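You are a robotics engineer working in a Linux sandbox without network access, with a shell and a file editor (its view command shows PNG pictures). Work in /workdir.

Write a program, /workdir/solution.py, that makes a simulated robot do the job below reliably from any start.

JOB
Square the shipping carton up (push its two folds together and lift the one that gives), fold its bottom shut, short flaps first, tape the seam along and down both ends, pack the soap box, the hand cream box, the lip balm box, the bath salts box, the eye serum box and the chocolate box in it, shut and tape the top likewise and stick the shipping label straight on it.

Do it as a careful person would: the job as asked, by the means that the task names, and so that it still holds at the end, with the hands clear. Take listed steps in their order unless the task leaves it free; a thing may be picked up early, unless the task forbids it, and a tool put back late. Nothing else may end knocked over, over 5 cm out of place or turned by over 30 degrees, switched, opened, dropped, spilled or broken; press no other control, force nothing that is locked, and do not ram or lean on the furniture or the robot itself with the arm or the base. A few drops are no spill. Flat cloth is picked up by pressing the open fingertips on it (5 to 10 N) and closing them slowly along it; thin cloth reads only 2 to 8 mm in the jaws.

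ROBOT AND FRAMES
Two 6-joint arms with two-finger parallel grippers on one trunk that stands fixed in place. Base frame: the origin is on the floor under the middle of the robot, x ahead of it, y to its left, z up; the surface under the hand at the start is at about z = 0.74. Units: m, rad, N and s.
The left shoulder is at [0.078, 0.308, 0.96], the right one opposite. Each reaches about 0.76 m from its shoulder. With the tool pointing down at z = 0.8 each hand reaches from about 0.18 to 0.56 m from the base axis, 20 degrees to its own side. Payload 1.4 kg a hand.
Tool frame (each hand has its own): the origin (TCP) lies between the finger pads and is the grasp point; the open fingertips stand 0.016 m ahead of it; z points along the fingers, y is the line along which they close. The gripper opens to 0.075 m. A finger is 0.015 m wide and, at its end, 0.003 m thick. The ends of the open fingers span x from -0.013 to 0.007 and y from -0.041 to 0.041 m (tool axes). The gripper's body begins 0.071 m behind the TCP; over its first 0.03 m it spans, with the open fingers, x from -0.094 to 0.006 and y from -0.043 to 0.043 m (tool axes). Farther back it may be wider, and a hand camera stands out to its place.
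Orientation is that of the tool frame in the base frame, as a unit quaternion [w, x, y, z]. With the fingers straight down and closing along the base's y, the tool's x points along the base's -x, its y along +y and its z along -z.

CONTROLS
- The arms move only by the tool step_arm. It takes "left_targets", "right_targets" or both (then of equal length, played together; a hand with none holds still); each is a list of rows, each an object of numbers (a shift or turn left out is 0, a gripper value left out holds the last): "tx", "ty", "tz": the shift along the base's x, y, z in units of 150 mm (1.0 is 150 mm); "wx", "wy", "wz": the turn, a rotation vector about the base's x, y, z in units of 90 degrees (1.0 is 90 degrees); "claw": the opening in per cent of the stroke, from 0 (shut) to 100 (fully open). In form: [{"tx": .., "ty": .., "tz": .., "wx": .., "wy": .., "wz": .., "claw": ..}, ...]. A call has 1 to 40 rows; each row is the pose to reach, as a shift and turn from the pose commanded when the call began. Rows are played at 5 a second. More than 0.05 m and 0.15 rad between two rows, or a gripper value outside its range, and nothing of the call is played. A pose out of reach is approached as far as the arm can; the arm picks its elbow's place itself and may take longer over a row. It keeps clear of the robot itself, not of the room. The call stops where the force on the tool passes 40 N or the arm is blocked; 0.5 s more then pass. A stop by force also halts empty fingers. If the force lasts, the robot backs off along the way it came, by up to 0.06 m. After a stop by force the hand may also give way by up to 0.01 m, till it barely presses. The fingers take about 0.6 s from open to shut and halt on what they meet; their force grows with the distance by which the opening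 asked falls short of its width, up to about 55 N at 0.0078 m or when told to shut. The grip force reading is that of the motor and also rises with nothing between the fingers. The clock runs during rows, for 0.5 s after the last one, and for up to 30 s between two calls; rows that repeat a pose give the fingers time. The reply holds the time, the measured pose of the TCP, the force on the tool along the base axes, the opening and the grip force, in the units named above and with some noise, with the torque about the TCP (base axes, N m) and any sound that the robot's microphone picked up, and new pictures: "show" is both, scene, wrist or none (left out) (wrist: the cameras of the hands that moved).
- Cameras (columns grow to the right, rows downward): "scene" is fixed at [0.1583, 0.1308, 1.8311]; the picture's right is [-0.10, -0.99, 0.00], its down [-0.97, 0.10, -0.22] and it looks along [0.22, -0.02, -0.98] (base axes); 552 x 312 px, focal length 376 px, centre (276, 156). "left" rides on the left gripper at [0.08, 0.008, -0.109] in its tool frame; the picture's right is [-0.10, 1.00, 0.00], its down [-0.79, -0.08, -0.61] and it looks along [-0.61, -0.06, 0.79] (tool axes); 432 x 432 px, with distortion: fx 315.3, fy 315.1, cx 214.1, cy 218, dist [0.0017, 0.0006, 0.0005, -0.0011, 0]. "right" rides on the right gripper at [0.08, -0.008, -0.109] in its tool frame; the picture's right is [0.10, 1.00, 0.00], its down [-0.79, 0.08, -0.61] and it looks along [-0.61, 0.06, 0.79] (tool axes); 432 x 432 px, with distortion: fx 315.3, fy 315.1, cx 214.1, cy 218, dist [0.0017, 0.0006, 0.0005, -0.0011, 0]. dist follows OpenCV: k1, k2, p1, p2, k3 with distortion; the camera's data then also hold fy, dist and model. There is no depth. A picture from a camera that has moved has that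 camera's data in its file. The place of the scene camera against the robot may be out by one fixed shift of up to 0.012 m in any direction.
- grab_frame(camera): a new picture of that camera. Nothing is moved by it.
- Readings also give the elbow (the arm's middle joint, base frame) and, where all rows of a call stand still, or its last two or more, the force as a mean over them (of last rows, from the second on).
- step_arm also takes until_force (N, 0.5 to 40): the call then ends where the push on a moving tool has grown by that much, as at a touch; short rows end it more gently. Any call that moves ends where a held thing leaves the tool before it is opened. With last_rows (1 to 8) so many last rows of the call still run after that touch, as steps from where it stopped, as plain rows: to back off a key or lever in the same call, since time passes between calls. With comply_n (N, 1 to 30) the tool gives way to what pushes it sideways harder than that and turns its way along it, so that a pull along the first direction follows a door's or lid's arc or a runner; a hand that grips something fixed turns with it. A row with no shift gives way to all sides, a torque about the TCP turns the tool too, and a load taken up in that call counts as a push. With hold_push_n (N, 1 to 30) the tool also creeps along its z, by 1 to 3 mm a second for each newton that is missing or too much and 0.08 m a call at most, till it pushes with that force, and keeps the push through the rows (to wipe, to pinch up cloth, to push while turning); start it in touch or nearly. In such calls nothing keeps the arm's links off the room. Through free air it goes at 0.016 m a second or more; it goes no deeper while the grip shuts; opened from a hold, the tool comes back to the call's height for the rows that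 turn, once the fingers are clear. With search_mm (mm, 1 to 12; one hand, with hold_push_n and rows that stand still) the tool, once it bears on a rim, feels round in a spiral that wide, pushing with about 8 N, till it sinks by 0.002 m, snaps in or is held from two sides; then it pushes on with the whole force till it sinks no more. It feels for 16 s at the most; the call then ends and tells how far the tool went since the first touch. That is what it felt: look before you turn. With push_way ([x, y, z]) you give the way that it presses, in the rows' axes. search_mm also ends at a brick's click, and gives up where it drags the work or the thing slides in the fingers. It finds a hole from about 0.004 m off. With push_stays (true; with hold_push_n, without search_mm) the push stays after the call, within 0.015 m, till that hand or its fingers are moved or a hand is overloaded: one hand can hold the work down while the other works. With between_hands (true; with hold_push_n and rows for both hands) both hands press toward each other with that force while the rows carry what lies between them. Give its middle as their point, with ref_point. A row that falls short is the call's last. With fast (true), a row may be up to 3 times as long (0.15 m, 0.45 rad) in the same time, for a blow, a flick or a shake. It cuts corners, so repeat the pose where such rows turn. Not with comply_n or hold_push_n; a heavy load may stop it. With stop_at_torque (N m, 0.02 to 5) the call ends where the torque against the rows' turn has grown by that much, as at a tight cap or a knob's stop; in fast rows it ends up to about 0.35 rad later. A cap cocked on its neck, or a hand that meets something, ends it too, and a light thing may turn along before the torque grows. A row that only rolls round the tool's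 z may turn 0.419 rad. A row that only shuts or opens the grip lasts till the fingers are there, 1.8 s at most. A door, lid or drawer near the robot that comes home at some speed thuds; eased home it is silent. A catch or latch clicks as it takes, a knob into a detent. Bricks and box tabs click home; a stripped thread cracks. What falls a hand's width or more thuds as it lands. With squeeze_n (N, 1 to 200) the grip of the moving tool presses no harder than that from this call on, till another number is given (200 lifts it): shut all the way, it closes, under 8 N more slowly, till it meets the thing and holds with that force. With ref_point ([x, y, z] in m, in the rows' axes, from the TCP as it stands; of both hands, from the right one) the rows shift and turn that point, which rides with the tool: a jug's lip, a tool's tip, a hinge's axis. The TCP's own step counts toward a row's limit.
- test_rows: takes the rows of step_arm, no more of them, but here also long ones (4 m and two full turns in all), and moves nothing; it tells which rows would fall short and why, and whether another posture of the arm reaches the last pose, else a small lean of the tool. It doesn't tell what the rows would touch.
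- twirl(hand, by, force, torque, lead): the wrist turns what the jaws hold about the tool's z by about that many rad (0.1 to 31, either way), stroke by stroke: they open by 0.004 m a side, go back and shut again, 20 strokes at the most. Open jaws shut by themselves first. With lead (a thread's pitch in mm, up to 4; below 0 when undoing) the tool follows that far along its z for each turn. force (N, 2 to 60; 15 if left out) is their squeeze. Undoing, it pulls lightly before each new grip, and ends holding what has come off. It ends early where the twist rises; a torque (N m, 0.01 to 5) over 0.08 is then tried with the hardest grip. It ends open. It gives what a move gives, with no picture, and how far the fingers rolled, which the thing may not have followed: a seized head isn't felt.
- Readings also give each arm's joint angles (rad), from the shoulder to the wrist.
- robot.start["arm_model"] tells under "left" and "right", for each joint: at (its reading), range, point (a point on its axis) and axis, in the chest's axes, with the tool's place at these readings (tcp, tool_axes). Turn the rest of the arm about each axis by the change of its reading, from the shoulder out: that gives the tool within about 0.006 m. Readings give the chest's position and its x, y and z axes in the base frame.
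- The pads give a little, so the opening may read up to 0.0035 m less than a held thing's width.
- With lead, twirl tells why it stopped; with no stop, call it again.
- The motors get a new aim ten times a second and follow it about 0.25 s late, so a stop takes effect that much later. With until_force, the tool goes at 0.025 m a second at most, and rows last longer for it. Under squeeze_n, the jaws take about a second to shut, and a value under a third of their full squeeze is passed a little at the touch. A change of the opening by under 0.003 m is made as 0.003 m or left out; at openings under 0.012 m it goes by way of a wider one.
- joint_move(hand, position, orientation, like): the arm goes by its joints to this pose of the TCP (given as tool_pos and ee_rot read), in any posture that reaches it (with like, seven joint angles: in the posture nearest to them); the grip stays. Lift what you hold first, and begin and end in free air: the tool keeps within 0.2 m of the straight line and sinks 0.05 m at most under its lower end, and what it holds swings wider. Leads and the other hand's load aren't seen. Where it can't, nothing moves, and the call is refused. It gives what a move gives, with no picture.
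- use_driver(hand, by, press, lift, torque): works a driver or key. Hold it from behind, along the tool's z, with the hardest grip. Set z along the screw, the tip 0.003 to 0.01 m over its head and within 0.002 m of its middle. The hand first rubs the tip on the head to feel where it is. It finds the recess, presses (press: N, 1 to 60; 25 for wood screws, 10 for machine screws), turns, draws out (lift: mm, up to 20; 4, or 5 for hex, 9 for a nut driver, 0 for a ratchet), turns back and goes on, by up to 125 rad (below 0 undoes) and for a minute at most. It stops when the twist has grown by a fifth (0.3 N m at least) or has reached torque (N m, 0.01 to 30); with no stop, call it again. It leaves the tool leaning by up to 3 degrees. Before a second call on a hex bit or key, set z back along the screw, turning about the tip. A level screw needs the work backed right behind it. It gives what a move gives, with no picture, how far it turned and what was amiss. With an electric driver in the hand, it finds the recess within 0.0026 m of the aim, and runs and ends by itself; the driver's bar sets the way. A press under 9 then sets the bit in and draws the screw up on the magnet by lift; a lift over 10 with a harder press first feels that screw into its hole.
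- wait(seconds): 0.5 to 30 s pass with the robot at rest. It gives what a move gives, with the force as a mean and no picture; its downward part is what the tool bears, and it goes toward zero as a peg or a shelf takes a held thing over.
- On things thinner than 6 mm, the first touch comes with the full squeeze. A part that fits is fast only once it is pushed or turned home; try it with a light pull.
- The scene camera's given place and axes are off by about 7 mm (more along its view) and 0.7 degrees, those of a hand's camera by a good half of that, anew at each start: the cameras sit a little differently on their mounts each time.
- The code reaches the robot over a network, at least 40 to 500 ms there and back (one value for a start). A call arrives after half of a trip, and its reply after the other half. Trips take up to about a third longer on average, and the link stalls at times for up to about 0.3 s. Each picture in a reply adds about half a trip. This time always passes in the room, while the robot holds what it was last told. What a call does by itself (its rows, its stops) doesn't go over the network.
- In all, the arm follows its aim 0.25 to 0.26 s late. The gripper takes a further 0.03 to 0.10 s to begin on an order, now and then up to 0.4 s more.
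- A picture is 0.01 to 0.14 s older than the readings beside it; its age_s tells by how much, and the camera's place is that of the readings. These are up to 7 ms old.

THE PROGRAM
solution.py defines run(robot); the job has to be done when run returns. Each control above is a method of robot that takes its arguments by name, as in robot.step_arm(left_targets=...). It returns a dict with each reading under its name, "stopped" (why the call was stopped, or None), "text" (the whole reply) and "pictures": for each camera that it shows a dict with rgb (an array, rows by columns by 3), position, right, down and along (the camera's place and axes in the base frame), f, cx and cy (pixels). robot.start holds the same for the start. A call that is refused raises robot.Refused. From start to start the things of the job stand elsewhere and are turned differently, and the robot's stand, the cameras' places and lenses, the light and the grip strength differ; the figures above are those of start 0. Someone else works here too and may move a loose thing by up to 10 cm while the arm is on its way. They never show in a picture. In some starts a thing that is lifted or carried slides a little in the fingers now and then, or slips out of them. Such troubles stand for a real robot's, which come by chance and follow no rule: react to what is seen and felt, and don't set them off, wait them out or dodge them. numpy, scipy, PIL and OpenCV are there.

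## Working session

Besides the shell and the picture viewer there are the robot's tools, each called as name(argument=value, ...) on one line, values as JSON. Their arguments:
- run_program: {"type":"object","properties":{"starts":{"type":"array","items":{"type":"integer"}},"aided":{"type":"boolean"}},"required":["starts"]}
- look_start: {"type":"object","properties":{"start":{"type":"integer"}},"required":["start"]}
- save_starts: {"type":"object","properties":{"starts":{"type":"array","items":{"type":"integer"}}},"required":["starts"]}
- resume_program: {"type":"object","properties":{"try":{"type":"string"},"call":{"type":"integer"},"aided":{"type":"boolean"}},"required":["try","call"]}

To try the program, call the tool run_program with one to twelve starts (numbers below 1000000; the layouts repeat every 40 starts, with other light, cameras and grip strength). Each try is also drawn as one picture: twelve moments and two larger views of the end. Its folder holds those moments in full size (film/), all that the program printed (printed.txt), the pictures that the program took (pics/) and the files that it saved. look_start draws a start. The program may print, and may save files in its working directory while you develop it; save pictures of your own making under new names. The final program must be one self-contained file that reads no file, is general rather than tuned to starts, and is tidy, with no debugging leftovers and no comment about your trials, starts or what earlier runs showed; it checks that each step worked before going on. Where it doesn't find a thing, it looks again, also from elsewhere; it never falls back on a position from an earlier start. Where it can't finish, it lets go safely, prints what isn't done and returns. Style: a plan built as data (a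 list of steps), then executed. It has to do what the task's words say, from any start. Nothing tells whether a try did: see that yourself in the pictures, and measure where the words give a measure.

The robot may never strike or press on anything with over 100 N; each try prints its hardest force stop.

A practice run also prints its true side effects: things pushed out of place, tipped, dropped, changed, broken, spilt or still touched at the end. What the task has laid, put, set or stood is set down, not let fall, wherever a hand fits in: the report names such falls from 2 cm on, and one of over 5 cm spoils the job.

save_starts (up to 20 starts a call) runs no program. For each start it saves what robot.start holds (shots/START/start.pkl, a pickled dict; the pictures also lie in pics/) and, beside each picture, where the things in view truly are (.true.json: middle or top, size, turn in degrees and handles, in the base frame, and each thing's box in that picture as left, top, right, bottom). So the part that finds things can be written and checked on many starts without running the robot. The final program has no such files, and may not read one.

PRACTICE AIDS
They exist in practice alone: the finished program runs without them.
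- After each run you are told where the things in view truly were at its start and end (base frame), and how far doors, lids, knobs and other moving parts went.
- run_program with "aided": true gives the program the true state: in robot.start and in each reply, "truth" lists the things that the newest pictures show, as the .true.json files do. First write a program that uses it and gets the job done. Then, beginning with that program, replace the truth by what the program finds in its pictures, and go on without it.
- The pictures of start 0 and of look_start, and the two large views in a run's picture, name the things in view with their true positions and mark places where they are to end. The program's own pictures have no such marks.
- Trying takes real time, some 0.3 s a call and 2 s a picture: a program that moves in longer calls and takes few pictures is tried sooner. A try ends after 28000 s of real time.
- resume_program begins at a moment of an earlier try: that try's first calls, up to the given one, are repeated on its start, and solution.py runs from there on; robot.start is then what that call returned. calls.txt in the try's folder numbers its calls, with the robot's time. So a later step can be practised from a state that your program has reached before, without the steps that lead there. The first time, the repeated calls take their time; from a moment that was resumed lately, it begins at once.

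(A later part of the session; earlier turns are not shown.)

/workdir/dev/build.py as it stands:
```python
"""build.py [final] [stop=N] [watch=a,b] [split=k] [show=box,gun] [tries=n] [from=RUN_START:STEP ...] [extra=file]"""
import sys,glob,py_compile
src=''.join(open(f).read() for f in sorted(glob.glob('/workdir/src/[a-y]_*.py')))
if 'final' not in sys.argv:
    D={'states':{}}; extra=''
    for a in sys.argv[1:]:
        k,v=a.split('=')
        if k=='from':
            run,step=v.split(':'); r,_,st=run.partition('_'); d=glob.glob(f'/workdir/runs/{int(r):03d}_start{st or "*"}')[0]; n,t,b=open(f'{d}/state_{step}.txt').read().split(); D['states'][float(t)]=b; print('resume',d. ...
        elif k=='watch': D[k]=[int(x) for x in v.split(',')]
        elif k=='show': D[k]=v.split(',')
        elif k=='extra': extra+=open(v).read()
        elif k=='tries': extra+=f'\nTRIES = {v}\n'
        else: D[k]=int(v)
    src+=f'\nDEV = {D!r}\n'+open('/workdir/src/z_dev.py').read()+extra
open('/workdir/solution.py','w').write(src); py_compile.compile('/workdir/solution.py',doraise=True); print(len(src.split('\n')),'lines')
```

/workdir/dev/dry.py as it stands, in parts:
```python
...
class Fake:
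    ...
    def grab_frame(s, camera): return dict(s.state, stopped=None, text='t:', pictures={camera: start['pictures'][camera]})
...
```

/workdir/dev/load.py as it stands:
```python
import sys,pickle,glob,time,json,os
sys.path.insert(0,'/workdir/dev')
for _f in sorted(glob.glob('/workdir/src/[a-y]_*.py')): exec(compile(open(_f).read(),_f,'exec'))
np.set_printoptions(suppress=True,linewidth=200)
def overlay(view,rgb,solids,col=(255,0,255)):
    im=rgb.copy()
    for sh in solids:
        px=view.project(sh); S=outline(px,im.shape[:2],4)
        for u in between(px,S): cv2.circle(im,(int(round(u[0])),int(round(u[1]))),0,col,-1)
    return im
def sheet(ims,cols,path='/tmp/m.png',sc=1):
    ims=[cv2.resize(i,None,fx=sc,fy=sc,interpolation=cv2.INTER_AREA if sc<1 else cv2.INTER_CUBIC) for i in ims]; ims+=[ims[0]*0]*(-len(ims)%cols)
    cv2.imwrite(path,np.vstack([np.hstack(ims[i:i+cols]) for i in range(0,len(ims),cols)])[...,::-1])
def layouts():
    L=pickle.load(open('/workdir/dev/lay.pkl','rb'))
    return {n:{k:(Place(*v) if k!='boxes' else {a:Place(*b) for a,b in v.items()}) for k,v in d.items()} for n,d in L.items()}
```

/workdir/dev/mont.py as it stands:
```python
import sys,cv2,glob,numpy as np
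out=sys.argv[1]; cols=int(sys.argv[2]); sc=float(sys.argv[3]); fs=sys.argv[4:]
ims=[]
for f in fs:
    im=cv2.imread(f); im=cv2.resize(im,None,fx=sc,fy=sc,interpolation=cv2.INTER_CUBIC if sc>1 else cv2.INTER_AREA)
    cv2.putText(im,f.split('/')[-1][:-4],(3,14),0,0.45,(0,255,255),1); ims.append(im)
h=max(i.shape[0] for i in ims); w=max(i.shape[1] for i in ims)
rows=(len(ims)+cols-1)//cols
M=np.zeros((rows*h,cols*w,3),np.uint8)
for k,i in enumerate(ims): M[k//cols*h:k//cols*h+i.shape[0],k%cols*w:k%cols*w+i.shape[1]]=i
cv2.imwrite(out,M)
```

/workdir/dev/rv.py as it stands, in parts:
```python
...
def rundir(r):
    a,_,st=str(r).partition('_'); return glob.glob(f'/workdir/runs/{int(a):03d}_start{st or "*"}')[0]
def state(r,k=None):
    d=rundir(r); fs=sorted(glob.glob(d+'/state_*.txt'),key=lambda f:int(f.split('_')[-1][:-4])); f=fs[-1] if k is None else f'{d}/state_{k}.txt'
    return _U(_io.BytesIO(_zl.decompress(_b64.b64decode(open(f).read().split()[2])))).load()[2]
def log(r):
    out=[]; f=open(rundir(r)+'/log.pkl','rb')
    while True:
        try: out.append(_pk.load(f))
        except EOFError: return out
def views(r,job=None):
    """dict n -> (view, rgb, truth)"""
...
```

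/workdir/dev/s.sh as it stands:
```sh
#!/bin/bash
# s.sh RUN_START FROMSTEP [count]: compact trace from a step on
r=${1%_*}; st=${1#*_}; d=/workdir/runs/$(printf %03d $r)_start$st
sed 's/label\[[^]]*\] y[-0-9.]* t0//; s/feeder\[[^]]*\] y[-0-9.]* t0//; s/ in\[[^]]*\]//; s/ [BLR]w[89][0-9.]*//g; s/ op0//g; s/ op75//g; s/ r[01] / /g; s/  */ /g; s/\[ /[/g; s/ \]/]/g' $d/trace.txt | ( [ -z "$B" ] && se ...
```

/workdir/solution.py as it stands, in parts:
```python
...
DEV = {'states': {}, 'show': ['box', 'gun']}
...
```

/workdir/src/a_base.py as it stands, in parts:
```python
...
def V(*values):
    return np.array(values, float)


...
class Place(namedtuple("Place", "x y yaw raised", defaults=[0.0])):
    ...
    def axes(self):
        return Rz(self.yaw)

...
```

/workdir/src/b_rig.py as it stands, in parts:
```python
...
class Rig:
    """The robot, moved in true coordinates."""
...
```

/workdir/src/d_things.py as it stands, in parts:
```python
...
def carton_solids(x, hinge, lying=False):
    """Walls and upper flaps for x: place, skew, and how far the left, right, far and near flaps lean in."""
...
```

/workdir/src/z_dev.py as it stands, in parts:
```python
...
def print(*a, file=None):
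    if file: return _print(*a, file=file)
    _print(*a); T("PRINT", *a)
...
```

View /tmp/m.png

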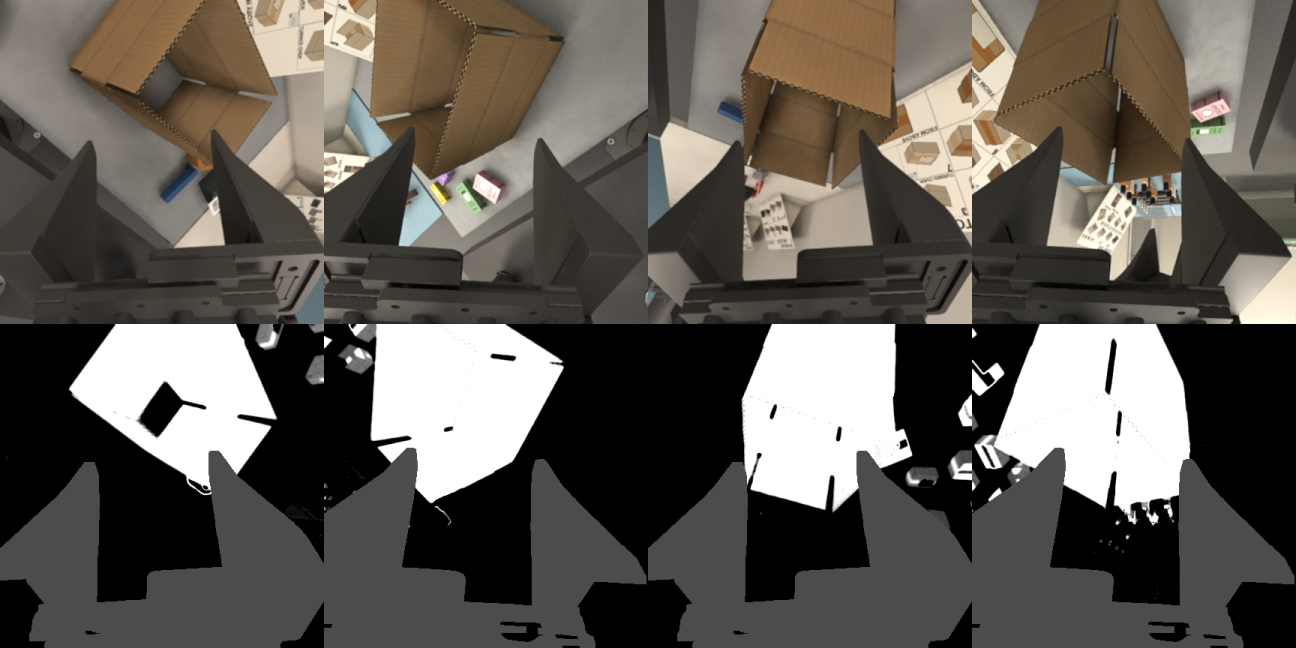

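```bash
cd /workdir; grep -h "arms" runs/093_start*/trace.txt; cat > /tmp/a.py <<'E'
exec(open('/workdir/dev/rv.py').read())
job=state('93_42',5); vs=views('93_42',job)
x=V(0.421,0.032,14.516,-0.449,0.498,-0.133,-2.278,-2.813)
ims=[overlay(vs[n],vs[n].rgb,[carton_solids(x,job.hinge)])[:260] for n in (54,55,57,58)]
sheet(ims,2,sc=1.4)
for r in ('93_40','93_42','93_47','93_61','93_70'):
    job=state(r); vs=views(r,job); L=log(r)
    out=[]
    for l in open(rundir(r)+'/trace.txt'):
        if l.startswith('    fit') and len(l.split('[')[1].split(']')[0].split())==8: out.append(l.split('share ')[1].split()[0])
    print(r,' '.join(out))
E
python3 /tmp/a.py
```

```text
==== 0 calibrate the arms
    arms [ 0.38   0.098 15.142] share 0.98 n 1427 [ 0.4  0.1 -0.5  1.3 -0.8  1.7] [ 0.1  0.4 -0.3  3.6  0.5  3.3]
==== 0 calibrate the arms
    arms [  0.359  -0.013 -25.311] share 0.99 n 1413 [-0.1 -0.2 -0.5  2.6  0.1 -0.7] [-0.5  0.3 -1.  -2.   0.2 -3.1]
==== 0 calibrate the arms
    arms [0.497 0.007 9.875] share 1.00 n 1359 [ 0.5  0.1  0.3  1.8  1.4 -1.1] [-0.2  0.2 -0.1 -2.2 -0.9 -0.2]
==== 0 calibrate the arms
    arms [ 0.483 -0.015  0.419] share 0.99 n 1302 [-0.3  1.   0.3  2.2 -1.6 -1.6] [-0.3  0.9  0.1 -0.1 -0.8 -1.6]
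==== 0 calibrate the arms
    arms [0.484 0.086 0.465] share 1.00 n 1373 [ 0.1  0.  -0.1  1.5  0.6  0.1] [-0.7  0.5 -0.2 -2.6 -2.7 -4.7]
==== 0 calibrate the arms
    arms [  0.424   0.11  -25.769] share 0.99 n 1389 [ 0.   0.3  0.  -1.5  0.8 -4.2] [0.1 0.3 0.1 0.9 0.8 2.5]
93_40 0.85 0.72 0.74 0.72 0.71 0.68 0.63 0.52 0.51 0.47 0.81 0.81 0.85 0.74 0.58 0.58 0.62 0.75 0.68 0.66 0.62 0.90 0.93 0.92 0.94 0.91 0.92 0.75 0.76 0.70 0.64 0.76 0.75
93_42 0.82 0.53 0.53 0.58 0.58 0.60 0.60 0.58 0.58 0.67 0.60 0.54 0.61 0.57 0.60 0.54 0.61 0.57 0.64 0.62 0.49 0.43 0.52 0.34 0.49 0.43 0.52 0.34 0.66 0.58 0.54 0.73
93_47 0.91 0.77 0.86 0.83 0.81 0.75 0.86 0.75 0.67 0.55
93_61 0.90 0.85 0.93 0.91 0.89 0.85 0.88 0.76 0.71 0.59 0.88 0.80 0.89 0.90 0.89
93_70 0.92 0.75 0.82 0.79 0.76 0.71 0.78 0.63 0.56 0.44 0.92
```

View /tmp/m.png

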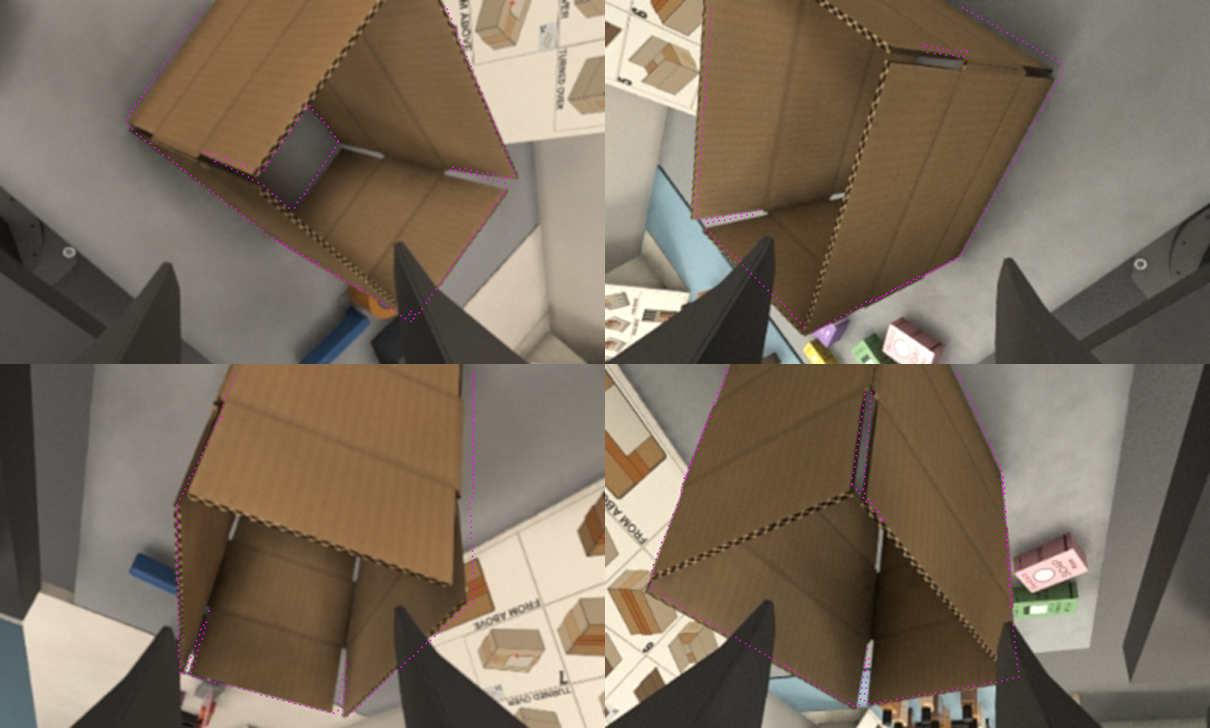

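```bash
cd /workdir; cat > /tmp/a.py <<'E'
exec(open('/workdir/dev/rv.py').read())
job=state('93_42'); vs=views('93_42',job); print(job.label, job.gun, job.gun_home,job.carton.place)
print([t for t in vs[134].truth if 'label' in t['name'] or 'feeder' in t['name']])
ims=[vs[n].rgb for n in (123,134,136)]
job=state('93_75'); vs=views('93_75',job)
ims+=[vs[n].rgb for n in (21,24,27)]
sheet(ims,3,sc=0.9)
E
python3 /tmp/a.py
```

```text
Place(x=np.float64(0.4180137280686929), y=np.float64(-0.4596773834457557), yaw=np.float64(-4.712811918500509), raised=0.0) Place(x=np.float64(0.484), y=np.float64(-0.29304760256517415), yaw=np.float64(-54.0), raised=0.0) Place(x=np.float64(0.42858824947949264), y=np.float64(-0.28604760256517414), yaw=np.float64(-3.20125090511732), raised=0.0) Place(x=np.float64(0.2735211635547302), y=np.float64(-0.018721603284583214), yaw=np.float64(24.217126371812412), raised=0.0)
[{'name': 'shipping label', 'centre': [0.424, -0.462, 0.815], 'size': [0.076, 0.114, 0.0], 'yaw': -96.0, 'tilt': 0, 'foot_top_z': [0.814, 0.816]}]
```

View /tmp/m.png

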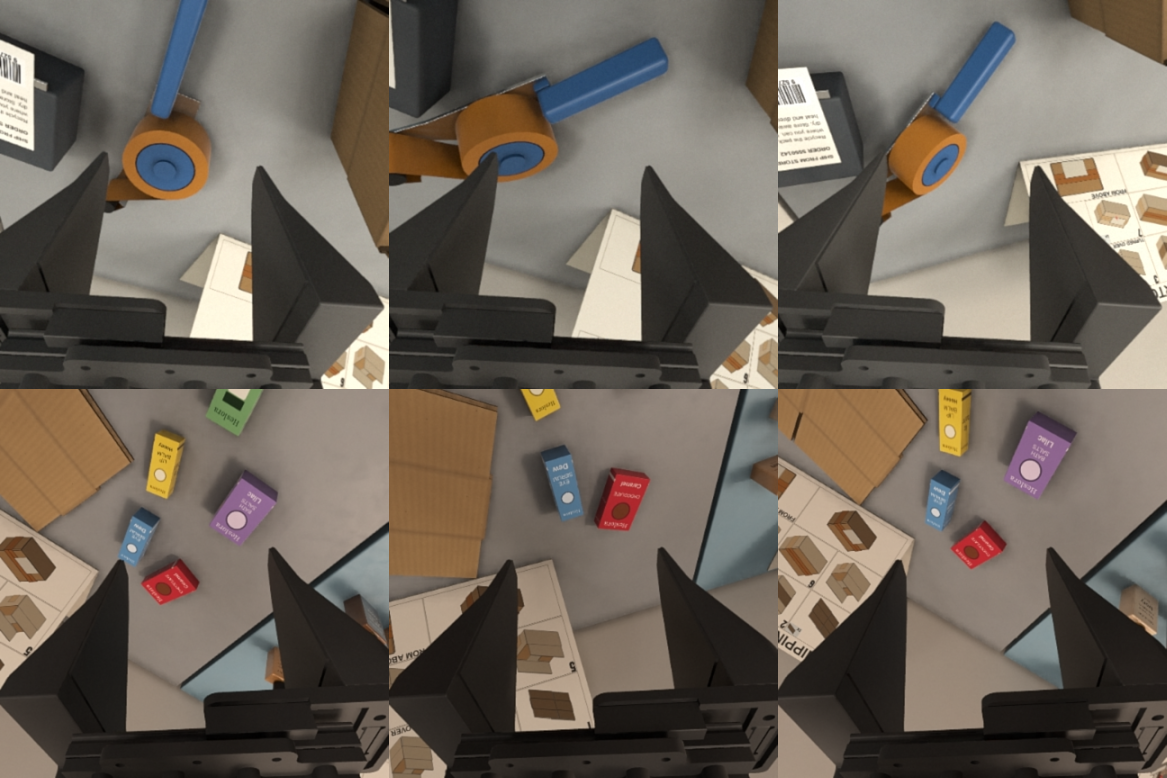

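```bash
cd /workdir; X=1 dev/s.sh 93_61 2 40 | sed -E 's/ (hand|lip|bath|eye|chocolate|gun|C)\[[^]]*\] y[-0-9.]* t[0-9]*//g; s/ [FLRB]t[-0-9.]*//g' | cut -c1-150 | awk '/==== 3/{exit}1'; dev/s.sh 93_47 8 30 | cut -c1-200
```

```text
==== 2 clear the spot to work at
[25] t=49 | l [0.401 0.264 0.914] e[1 -0 -1] F[4 -0 -0] 
[26] left t=49 soap[0.39, 0.26, 0.754] y-86.0 t90 ey
[27] t=52 | l [0.402 0.262 0.768] e[1 -0 3] F[-2 0 1] op72 
[28] t=53 | l [0.402 0.263 0.765] e[3 -0 3] F[1 0 0] op72 
[29] t=57 | l [0.401 0.263 0.763] e[1 -0 1] F[0 1 -0] 
[30] t=59 | l [0.401 0.263 0.763] e[1 -0 1] F[-0 0 1] op72 
PRINT clear the spot to work at: the soap box is not between the fingers
[31] t=62 | l [0.401 0.293 1.022] e[1 -0 1] F[-3 1 -2] op72 | r [0.408 -0.326 1.034] e[-0 -0 -1] F[-2 -1 -2] 
[32] t=64 | l [0.402 0.264 0.917] e[1 1 2] F[1 0 0] 
[33] left t=64 soap[0.346, 0.218, 0.754] y-89.0 t90 
[34] t=65 | l [0.357 0.221 0.915] e[0 0 -0] F[3 -1 1] 
[35] left t=65 soap[0.346, 0.218, 0.754] y-89.0 t90 
[36] t=68 | l [0.359 0.219 0.768] e[1 0 3] F[-0 0 1] op72 
[37] t=69 | l [0.358 0.219 0.765] e[2 0 3] F[-1 0 -0] op72 
[38] t=72 | l [0.357 0.22 0.763] e[0 1 1] F[-0 1 -0] op52 
[39] NOTE ['stopped in row 3 (left hand): the held thing left the tool; the commanded pose is now the measured one']
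[39] t=74 | l [0.357 0.22 0.794] e[-0 1 -1] F[2 -1 -0] op24 stopped in row 3 (left hand): the held thing left the tool; the commanded pose is now the 
PRINT clear the spot to work at: the move was stopped: stopped in row 3 (left hand): the held thing left the tool; the commanded pose is now the measu
[40] t=76 | l [0.356 0.249 1.021] e[-2 -0 0] F[-1 -0 -1] | r [0.408 -0.356 1.033] e[-1 0 -1] F[1 -0 -0] 
[41] t=78 | l [0.357 0.218 0.919] e[-1 -1 4] F[2 -1 0] 
[44] left t=80 soap[0.345, 0.216, 0.754] y-90.0 t90 
[45] t=83 | l [0.358 0.217 0.768] e[2 -0 3] F[0 0 1] op72 
[46] t=84 | l [0.355 0.217 0.764] e[2 1 2] F[-0 -0 0] op72 
[47] t=86 | l [0.355 0.217 0.763] e[1 1 1] F[0 -0 -0] op52 
[48] t=87 | l [0.354 0.218 0.791] e[-2 2 -4] F[2 -2 -3] op52 
[49] t=90 | l [0.415 0.45 0.813] e[-1 0 -2] F[-2 -1 -1] op52 
[50] t=92 | l [0.416 0.451 0.779] e[1 1 2] F[-1 0 0] op52 
[51] t=92 | l [0.416 0.45 0.776] e[1 2 1] F[-1 -1 -0] op52 
[52] t=94 | l [0.416 0.45 0.764] e[1 2 5] F[0 0 2] op52 
[53] t=95 | l [0.415 0.449 0.763] e[0 1 4] F[-1 -0 0] op68 
[54] t=97 | l [0.413 0.449 0.821] e[-2 -1 -4] F[-1 -2 0] op68 
==== 8 take the tape gun
[110] t=273 | r [0.324 -0.295 0.965] e[0 1 -3] F[-0 1 0] op74 
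[111] right t=273 C[0.343, 0.019, 0.864] y-66 t90 gun[0.391, -0.34, 0.769] y-87.0 t0 Rt0
[112] t=277 | r [0.369 -0.262 0.896] e[-1 -0 2] F[-0 0 0] op60 
[113] t=279 | r [0.371 -0.282 0.767] e[1 3 1] F[1 -0 1] op60 
[114] t=280 | r [0.371 -0.285 0.766] e[1 3 1] F[1 0 1] op60 
[115] t=281 | r [0.37 -0.286 0.765] e[1 2 -0] F[0 -0 2] op22 
[116] t=283 | r [0.369 -0.286 0.805] e[-1 -2 -1] F[1 -0 -5] op22 
[117] t=285 | r [0.371 -0.285 1.022] e[1 -0 -4] r2 F[-3 -1 -6] op22 GIVE2 
[118] t=290 | r [0.462 -0.218 0.951] e[2 1 1] F[0 0 -5] op22 
==== 9 set the carton right
==== 10 tape the bottom from one end
[119] NOTE ['heard: thud', 'stopped in row 6 (right hand): the held thing left the tool; the commanded pose is now the measured one']
[119] t=291 | l [0.318 0.148 1.014] e[-62 24 25] r12 F[-2 0 -1] op48 | r [0.511 -0.13 0.959] e[25 -22 44] r14 F[-1 1 0] stopped in row 6 (right hand): the held thing left the tool; the comma
PRINT tape the bottom from one end: the move was stopped: stopped in row 6 (right hand): the held thing left the tool; the commanded pose is now the measured one
[120] t=293 | l [0.315 0.183 1.03] e[1 -2 2] F[1 -1 2] op48 | r [0.53 -0.268 1.131] e[-0 2 0] F[-2 1 -2] 
[121] t=294 | l [0.38 0.126 0.988] e[-1 2 -2] F[-1 2 -2] op48 | r [0.506 -0.109 0.947] e[21 0 33] r7 F[-2 -0 -1] 
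[124] t=300 | l [0.387 0.1 0.909] e[-6 3 -7] r2 F[-1 2 22] op48 | r [0.489 -0.084 0.884] e[14 2 28] r5 F[-1 1 2] 
[125] t=302 | r [0.413 -0.025 0.915] e[-49 33 36] r11 F[0 0 0] 
[126] t=304 | r [0.514 -0.06 0.891] e[14 4 34] r6 F[-0 1 2] 
[127] t=306 | r [0.438 -0.008 0.917] e[-54 37 39] r12 F[1 -0 -1] 
[128] t=307 | r [0.522 -0.056 0.891] e[14 4 34] r6 F[-0 1 1] 
[129] t=309 | r [0.446 -0.003 0.92] e[-54 37 41] r12 F[1 0 -1] 
[130] t=311 | r [0.504 -0.063 0.889] e[13 4 32] r5 F[-0 0 0] 
[131] t=313 | r [0.414 -0.006 0.923] e[-69 42 45] r15 F[-0 0 -1] 
[132] t=315 | r [0.513 -0.059 0.89] e[13 5 33] r6 F[0 -1 2] 
[133] t=317 | r [0.413 0.003 0.925] e[-77 46 46] r16 F[1 0 -1] 
[134] t=319 | r [0.511 -0.06 0.89] e[11 4 33] r5 F[0 0 1] 
PRINT tape the bottom from one end: no tape came off the roll
[135] t=321 | l [0.385 0.138 1.017] e[-1 1 -4] F[-1 0 -3] op48 | r [0.576 -0.247 1.017] e[1 3 -4] F[0 -0 -0] 
```

```bash
cd /workdir; ls runs/093_start47 runs/093_start47/film; cat > /tmp/a.py <<'E'
exec(open('/workdir/dev/rv.py').read())
L=log('93_47')
for e in L[110:]:
    if e.get('truth'):
        print(e['n'],[ (t['centre'],t['yaw'],t['tilt']) for t in e['truth'] if t['name']=='tape gun'])
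E
python3 /tmp/a.py | head -5; python3 dev/mont.py /tmp/m.png 2 0.8 $(ls runs/093_start47/film/* | tail -4 | head -4)
```

```text
runs/093_start47:
calls.txt
film
film.png
log.pkl
pics
printed.txt
solution.py
state_1.txt
state_10.txt
state_2.txt
state_3.txt
state_4.txt
state_5.txt
state_6.txt
state_7.txt
state_8.txt
state_9.txt
trace.txt

runs/093_start47/film:
00_0s.png
01_22s.png
02_46s.png
03_65s.png
04_88s.png
05_109s.png
06_143s.png
07_179s.png
08_216s.png
09_259s.png
10_306s.png
11_346s.png
111 []
112 []
113 []
114 []
115 []
```

View /tmp/m.png

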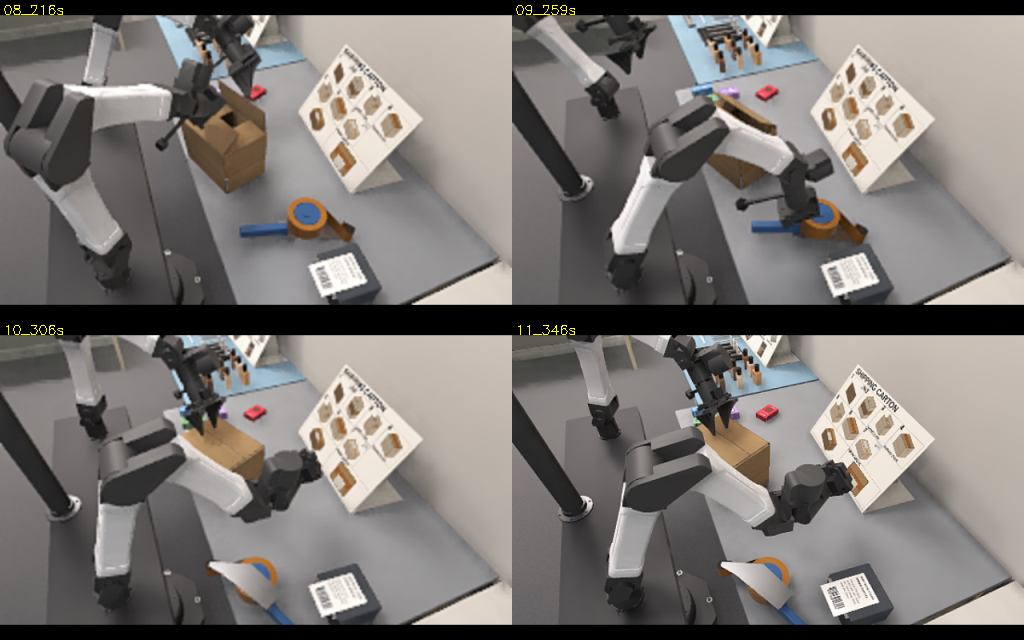

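```bash
cd /workdir; dev/s.sh 93_40 22 12 | cut -c1-170; cat > /tmp/a.py <<'E'
exec(open('/workdir/dev/rv.py').read())
job=state('93_40'); vs=views('93_40',job); print(job.carton)
ns=sorted(vs); L=log('93_40')
import re
tr=open(rundir('93_40')+'/trace.txt').read()
n22=int(re.search(r'==== 22.*\n\[(\d+)\]',tr).group(1))
before=[n for n in ns if n<n22]; after=[n for n in ns if n>n22]
T={t['name']:t for t in vs[before[-1]].truth}
c=job.carton.place
for k,t in T.items():
    if 'box' in k: print(k,(c.axes.T@(V(*t['centre'])-c())).round(3),t['yaw'],t['tilt'],t.get('foot_top_z'))
sheet([vs[n].rgb for n in [before[-1]]+after[:2]],3)
E
python3 /tmp/a.py
```

```text
==== 22 fold the short top flaps
[299] t=800 | l [0.378 0.279 0.915] e[0 -1 0] F[1 1 -1] | r [0.445 -0.105 0.915] e[-3 -1 0] F[-2 0 0] 
[300] t=804 | l [0.381 0.211 0.884] e[-7 -13 3] r4 F[-0 2 -2] | r [0.428 -0.037 0.882] e[-10 12 1] r4 F[-0 -1 -0] 
[301] t=808 | l [0.394 0.155 0.814] e[-7 1 7] F[-3 -1 10] | r [0.421 0.009 0.8] e[-4 -12 -7] r3 F[-3 2 4] 
[303] t=825 | l [0.38 0.251 0.938] e[-2 -1 -2] F[-0 -1 -2] | r [0.443 -0.077 0.935] e[-0 1 -5] F[-0 0 -1] 
[304] t=829 | l [0.275 0.2 1.038] e[0 -0 -1] F[1 1 -0] | r [0.262 -0.033 1.027] e[-0 2 -0] F[1 2 -0] 
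[305] left t=829 C[0.332, 0.073, 0.79] y101 t90 Bt-1.5 Ft1 Lt81.7 Rt70
[306] right t=829 C[0.332, 0.073, 0.79] y101 t90 Bt-1.5 Ft1 Lt81.7 Rt70
PRINT fold the short top flaps: a short flap did not go far enough down
[307] t=832 | l [0.276 0.228 1.04] e[1 -2 2] F[-0 -1 1] | r [0.262 -0.062 1.028] e[0 1 1] F[0 1 1] 
[308] t=836 | l [0.373 0.272 0.923] e[1 0 3] F[1 2 0] | r [0.445 -0.098 0.92] e[-0 -1 0] F[2 -0 1] 
[309] t=838 | l [0.386 0.204 0.892] e[-0 2 2] F[0 1 1] | r [0.433 -0.03 0.894] e[1 -1 4] F[1 0 -0] 
Carton(place=Place(x=np.float64(0.4129205724799652), y=np.float64(0.08728673088106996), yaw=np.float64(10.3562947272317), raised=0.0), skew=np.float64(0.0045346881370329235), flaps=(np.float64(-65.14147244911244), np.float64(-59.81211632717525), np.float64(1.681401379434646), np.float64(-0.7492335776040793)), lying=False)
soap box [0.029 0.044 0.761] -171.0 90 [0.747, 0.775]
hand cream box [ 0.036 -0.052  0.762] -169.0 90 [0.747, 0.777]
lip balm box [0.046 0.002 0.789] -167.0 88 [0.775, 0.802]
bath salts box [-0.024 -0.047  0.763] -170.0 89 [0.746, 0.78]
eye serum box [-0.032  0.042  0.763] -170.0 90 [0.747, 0.779]
chocolate box [-0.015  0.001  0.79 ] -79.0 90 [0.779, 0.801]
```

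View /tmp/m.png

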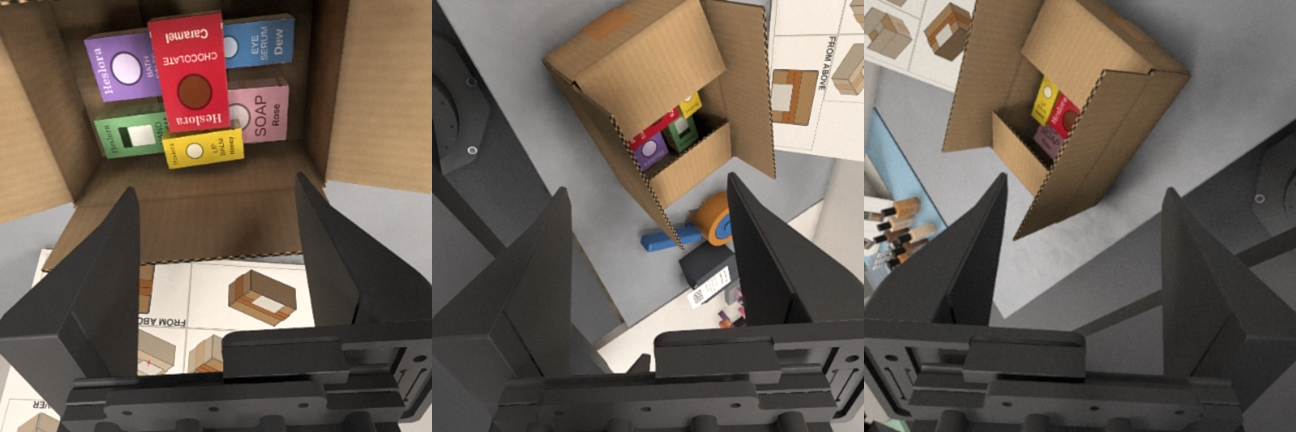

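```bash
cd /workdir; cat > /tmp/x.py <<'E'
_w=Rig.wait
def _wait(s,t):
    _w(s,t); s.robot.grab_frame(camera="left"); s.robot.grab_frame(camera="right"); s.robot.grab_frame(camera="scene")
Rig.wait=_wait
E
python3 dev/build.py from=93_40:22 stop=23 tries=1 show=lip,choc extra=/tmp/x.py
```

```text
resume 093_start40 call 298
1877 lines
```

resume_program(try="093_start40", call=298, aided=true)

```text
start 40: the program ran to its end; ended at 833 s after 11 calls; force stops 0; side effects: none; picture: runs/094_start40/film.png
truly, at the start (base frame, m): shipping carton middle [0.364, 0.171, 0.742], turned -75.0 degrees; soap box middle [0.318, 0.364, 0.754], turned -83.0 degrees; shipping carton inside top [0.323, 0.16, 0.818], turned -75.0 degrees; hand cream box middle [0.362, 0.515, 0.755], turned -100.0 degrees; lip balm box middle [0.439, 0.337, 0.752], turned -111.0 degrees; bath salts box middle [0.448, 0.441, 0.756], turned -94.0 degrees; eye serum box middle [0.565, 0.31, 0.756], turned -120.0 degrees; chocolate box middle [0.598, 0.461, 0.751], turned -128.0 degrees; shipping label middle [0.449, -0.374, 0.815], turned -84.0 degrees; shipping carton back bottom flap middle [0.318, 0.004, 0.751], turned to 0.0 degrees (shut 90.0, open 0.0); shipping carton back wall middle [0.401, 0.026, 0.751], turned to 178.0 degrees (shut 90.0, open 0.0); shipping carton front bottom flap middle [0.28, 0.149, 0.742], turned to 0.0 degrees (shut 90.0, open 0.0); shipping carton left bottom flap middle [0.275, 0.184, 0.748], turned to 0.0 degrees (shut 90.0, open 0.0); shipping carton back top flap middle [0.485, 0.048, 0.751], turned to 0.0 degrees (shut 90.0, open 0.0); shipping carton left wall middle [0.355, 0.205, 0.748], turned to 2.0 degrees (shut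 90.0, open 0.0); blue tape gun middle [0.428, -0.223, 0.769], turned -1.0 degrees
truly, at the end (base frame, m): shipping carton middle [0.332, 0.073, 0.79], turned 101.0 degrees; soap box middle [0.431, 0.14, 0.761], turned -171.0 degrees; hand cream box middle [0.456, 0.048, 0.762], turned -168.0 degrees; lip balm box middle [0.456, 0.103, 0.788], turned -167.0 degrees; bath salts box middle [0.396, 0.042, 0.763], turned -169.0 degrees; chocolate box middle [0.396, 0.091, 0.79], turned -79.0 degrees; shipping label middle [0.45, -0.374, 0.815], turned -84.0 degrees; shipping carton front top flap middle [0.333, 0.073, 0.876], turned to 1.0 degrees (shut 90.0, open 0.0); shipping carton right top flap middle [0.393, 0.161, 0.847], turned to 70.0 degrees (shut 90.0, open 0.0); shipping carton left top flap middle [0.422, 0.014, 0.84], turned to 81.7 degrees (shut 90.0, open 0.0); shipping carton right wall middle [0.387, 0.196, 0.79], turned to 90.6 degrees (shut 90.0, open 0.0); shipping carton back top flap middle [0.484, 0.1, 0.876], turned to -1.5 degrees (shut 90.0, open 0.0); shipping carton left wall middle [0.429, -0.023, 0.79], turned to 90.6 degrees (shut 90.0, open 0.0); shipping carton right bottom flap middle [0.394, 0.159, 0.745], turned to 89.7 degrees (shut 90.0, open 0.0); shipping carton left bottom flap middle [0.422, 0.014, 0.745], turned to 89.7 degrees (shut 90.0, open 0.0); shipping carton back wall middle [0.483, 0.1, 0.79], turned to 89.4 degrees (shut 90.0, open 0.0)
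truly, parts that move: shipping carton back bottom flap turns from 90 (shut) to 0 (open) degrees: 0 at the start, -19 to 90.3 on the way, 90 at the end; shipping carton back wall turns from 90 (shut) to 0 (open) degrees: 178 at the start, 45 to 178 on the way, 89.4 at the end; shipping carton front bottom flap turns from 90 (shut) to 0 (open) degrees: 0 at the start, 0 to 90.3 on the way, 90.1 at the end; shipping carton left bottom flap turns from 90 (shut) to 0 (open) degrees: 0 at the start, 0 to 139.4 on the way, 89.7 at the end; shipping carton back top flap turns from 90 (shut) to 0 (open) degrees: 0 at the start, -4 to 2 on the way, -1.5 at the end; shipping carton left wall turns from 90 (shut) to 0 (open) degrees: 2 at the start, 2 to 135 on the way, 90.6 at the end; shipping carton left top flap turns from 90 (shut) to 0 (open) degrees: 0 at the start, -108 to 135.2 on the way, 81.7 at the end; shipping carton front top flap turns from 90 (shut) to 0 (open) degrees: 0 at the start, 0 to 5.8 on the way, 1 at the end
fold the short top flaps: a short flap did not go far enough down
FAILED 22 fold the short top flaps
```

```bash
cd /workdir; cat runs/094_start40/trace.txt | cut -c1-220 | sed -n 4,8p; ls runs/094_start40/pics/*.png | tail -6; python3 dev/mont.py /tmp/m.png 3 1 $(ls runs/094_start40/pics/*.png | tail -5 | head -2)
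```

```text
[301] t=808 | l [0.394 0.155 0.814] e[-7  1  7] r1 F[-4 -1 10] op0 | r [0.421 0.009 0.8  ] e[ -4 -12  -7] r3 F[-3  2  4] op0 
[303] left t=821 C[0.331, 0.072, 0.79] y101 t90 in[0.406, 0.087, 0.748] lip[0.454, 0.103, 0.788] y-167.0 t87 chocolate[0.394, 0.09, 0.79] y-79.0 t90 Bw89.4 Ft1 Lb89.7 Lt135.2 Lw90.6 Rt116.7 Rw90.6
[304] right t=821 C[0.331, 0.072, 0.79] y101 t90 in[0.406, 0.087, 0.748] lip[0.454, 0.103, 0.788] y-167.0 t87 chocolate[0.394, 0.09, 0.79] y-79.0 t90 Bw89.4 Ft1 Lb89.7 Lt135.2 Lw90.6 Rt116.7 Rw90.6
[305] scene t=821 C[0.331, 0.072, 0.79] y101 t90 lip[0.454, 0.103, 0.788] y-167.0 t87 chocolate[0.394, 0.09, 0.79] y-79.0 t90 Bt-4 Bw89.4 Ft1 Lt135.2 Lw90.6 Rt116.7 Rw90.6
[306] t=827 | l [0.38  0.252 0.938] e[-2 -1 -2] r1 F[-2 -1 -1] op0 | r [ 0.443 -0.077  0.936] e[-0  1 -4] r0 F[ 2  1 -0] op0 
runs/094_start40/pics/344_left.png
runs/094_start40/pics/350_left.png
runs/094_start40/pics/351_right.png
runs/094_start40/pics/352_scene.png
runs/094_start40/pics/355_left.png
runs/094_start40/pics/356_right.png
```

View /tmp/m.png

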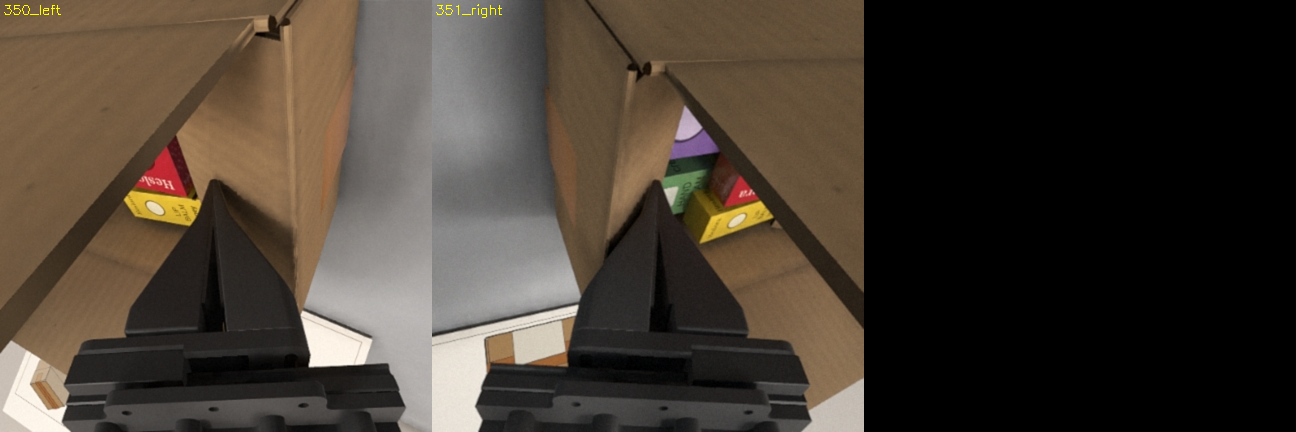

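```bash
cd /workdir; dev/s.sh 93_70 10 12 | cut -c1-200;  dev/s.sh 93_61 10 26 | cut -c1-200
```

```text
==== 10 tape the bottom from one end
[96] t=269 | l [0.391 0.181 0.99] e[1 1 1] F[1 -1 1] op48 | r [0.449 -0.068 0.918] e[2 0 4] F[-2 1 -4] op22 
[97] t=273 | l [0.391 0.156 0.91] e[-5 5 -7] r2 F[0 3 23] op46 | r [0.443 -0.045 0.857] e[2 -1 0] F[-2 -0 -3] op22 
[98] NOTE ['heard: rip']
[98] t=275 | r [0.434 -0.017 0.875] e[-0 -2 -4] F[1 -7 -5] op22 
[99] NOTE ['heard: rip']
[99] t=277 | r [0.431 -0.017 0.916] e[-4 2 1] F[-1 -2 -4] op22 
[100] t=282 | r [0.412 0.077 0.925] e[-6 17 -2] r3 F[-1 -2 1] op22 
[101] t=286 | l [0.342 0.382 0.973] e[0 -3 -1] F[-2 -2 -1] op48 
[102] NOTE ['heard: snap']
[102] t=290 | r [0.379 0.245 0.937] e[2 9 8] r2 F[2 6 -1] op22 
PRINT tape the bottom from one end: no tape was laid along the seam
==== 10 tape the bottom from one end
[121] t=291 | l [0.375 0.124 0.988] e[-2 1 -2] F[0 0 -0] op48 | r [0.487 -0.106 0.913] e[-2 2 -2] F[-1 0 -4] op22 
[122] t=295 | l [0.383 0.097 0.909] e[-7 2 -8] r2 F[-0 3 21] op48 | r [0.479 -0.085 0.858] e[2 -0 1] F[-2 1 -2] op22 
[123] NOTE ['heard: rip']
[123] t=297 | r [0.463 -0.059 0.873] e[-1 -2 -6] F[3 -7 -6] op22 
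[124] NOTE ['heard: rip']
[124] t=299 | r [0.46 -0.06 0.914] e[-6 1 -1] F[0 -1 -5] op22 
[125] NOTE ['heard: rip, rip']
[125] t=304 | r [0.423 0.024 0.923] e[-7 12 -3] r2 F[-1 -3 2] op22 
[126] t=308 | l [0.285 0.312 0.972] e[-0 1 -2] F[-0 -0 0] op48 
[127] NOTE ['heard: rip, rip']
[127] t=311 | r [0.353 0.175 0.928] e[1 1 -1] F[1 3 -3] op22 
[128] t=312 | r [0.352 0.175 0.904] e[0 -1 -3] F[2 2 -3] op22 
[129] NOTE ['heard: snap']
[129] t=313 | r [0.353 0.179 0.9] e[2 4 3] F[1 3 -3] op22 
[130] t=316 | r [0.458 -0.037 0.994] e[2 3 -0] F[0 1 -4] op22 
[131] t=318 | r [0.46 -0.218 0.95] e[0 2 -0] F[2 -1 -2] op22 
==== 11 turn the carton round
[132] t=324 | l [0.337 0.206 0.957] e[0 1 1] F[-0 1 1] | r [0.487 -0.102 0.958] e[0 1 2] F[-2 -2 -6] op22 
[133] t=329 | l [0.298 0.137 0.955] e[-2 1 -1] F[-1 -0 -1] | r [0.525 -0.066 0.96] e[-1 2 4] F[1 1 -4] op22 
[134] t=334 | r [0.463 -0.219 0.951] e[3 1 1] F[1 -1 -4] op22 
[135] t=341 | l [0.264 0.154 1.103] e[-0 0 -0] F[0 1 -2] 
[136] left t=341 C[0.36, -0.02, 0.864] y-45 t90 gun[0.467, -0.274, 1.091] y89.0 t91 Lt-0
[137] t=344 | l [0.361 0.185 1.078] e[-0 1 -2] F[-1 -0 -1] 
[138] left t=344 C[0.36, -0.02, 0.864] y-45 t90 gun[0.467, -0.274, 1.09] y89.0 t91 Lt-0
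[139] t=350 | l [0.509 0.129 0.957] e[-2 -1 1] F[-4 -0 -0] | r [0.317 -0.063 0.956] e[-0 0 0] r12 F[-1 -2 -5] op22 GIVE11 
```

```bash
cd /workdir; cat > /tmp/x.py <<'E'
_mv=Rig.move
def _m(s,*st,**o):
    r=_mv(s,*st,**o)
    return r
def before(job):
    DEV["since"]=job.rig.robot.n+9
DEV["before"]=before
E
python3 dev/build.py from=93_42:6 stop=7 tries=1 watch=6 split=1 extra=/tmp/x.py
```

```text
resume 093_start42 call 86
1880 lines
```

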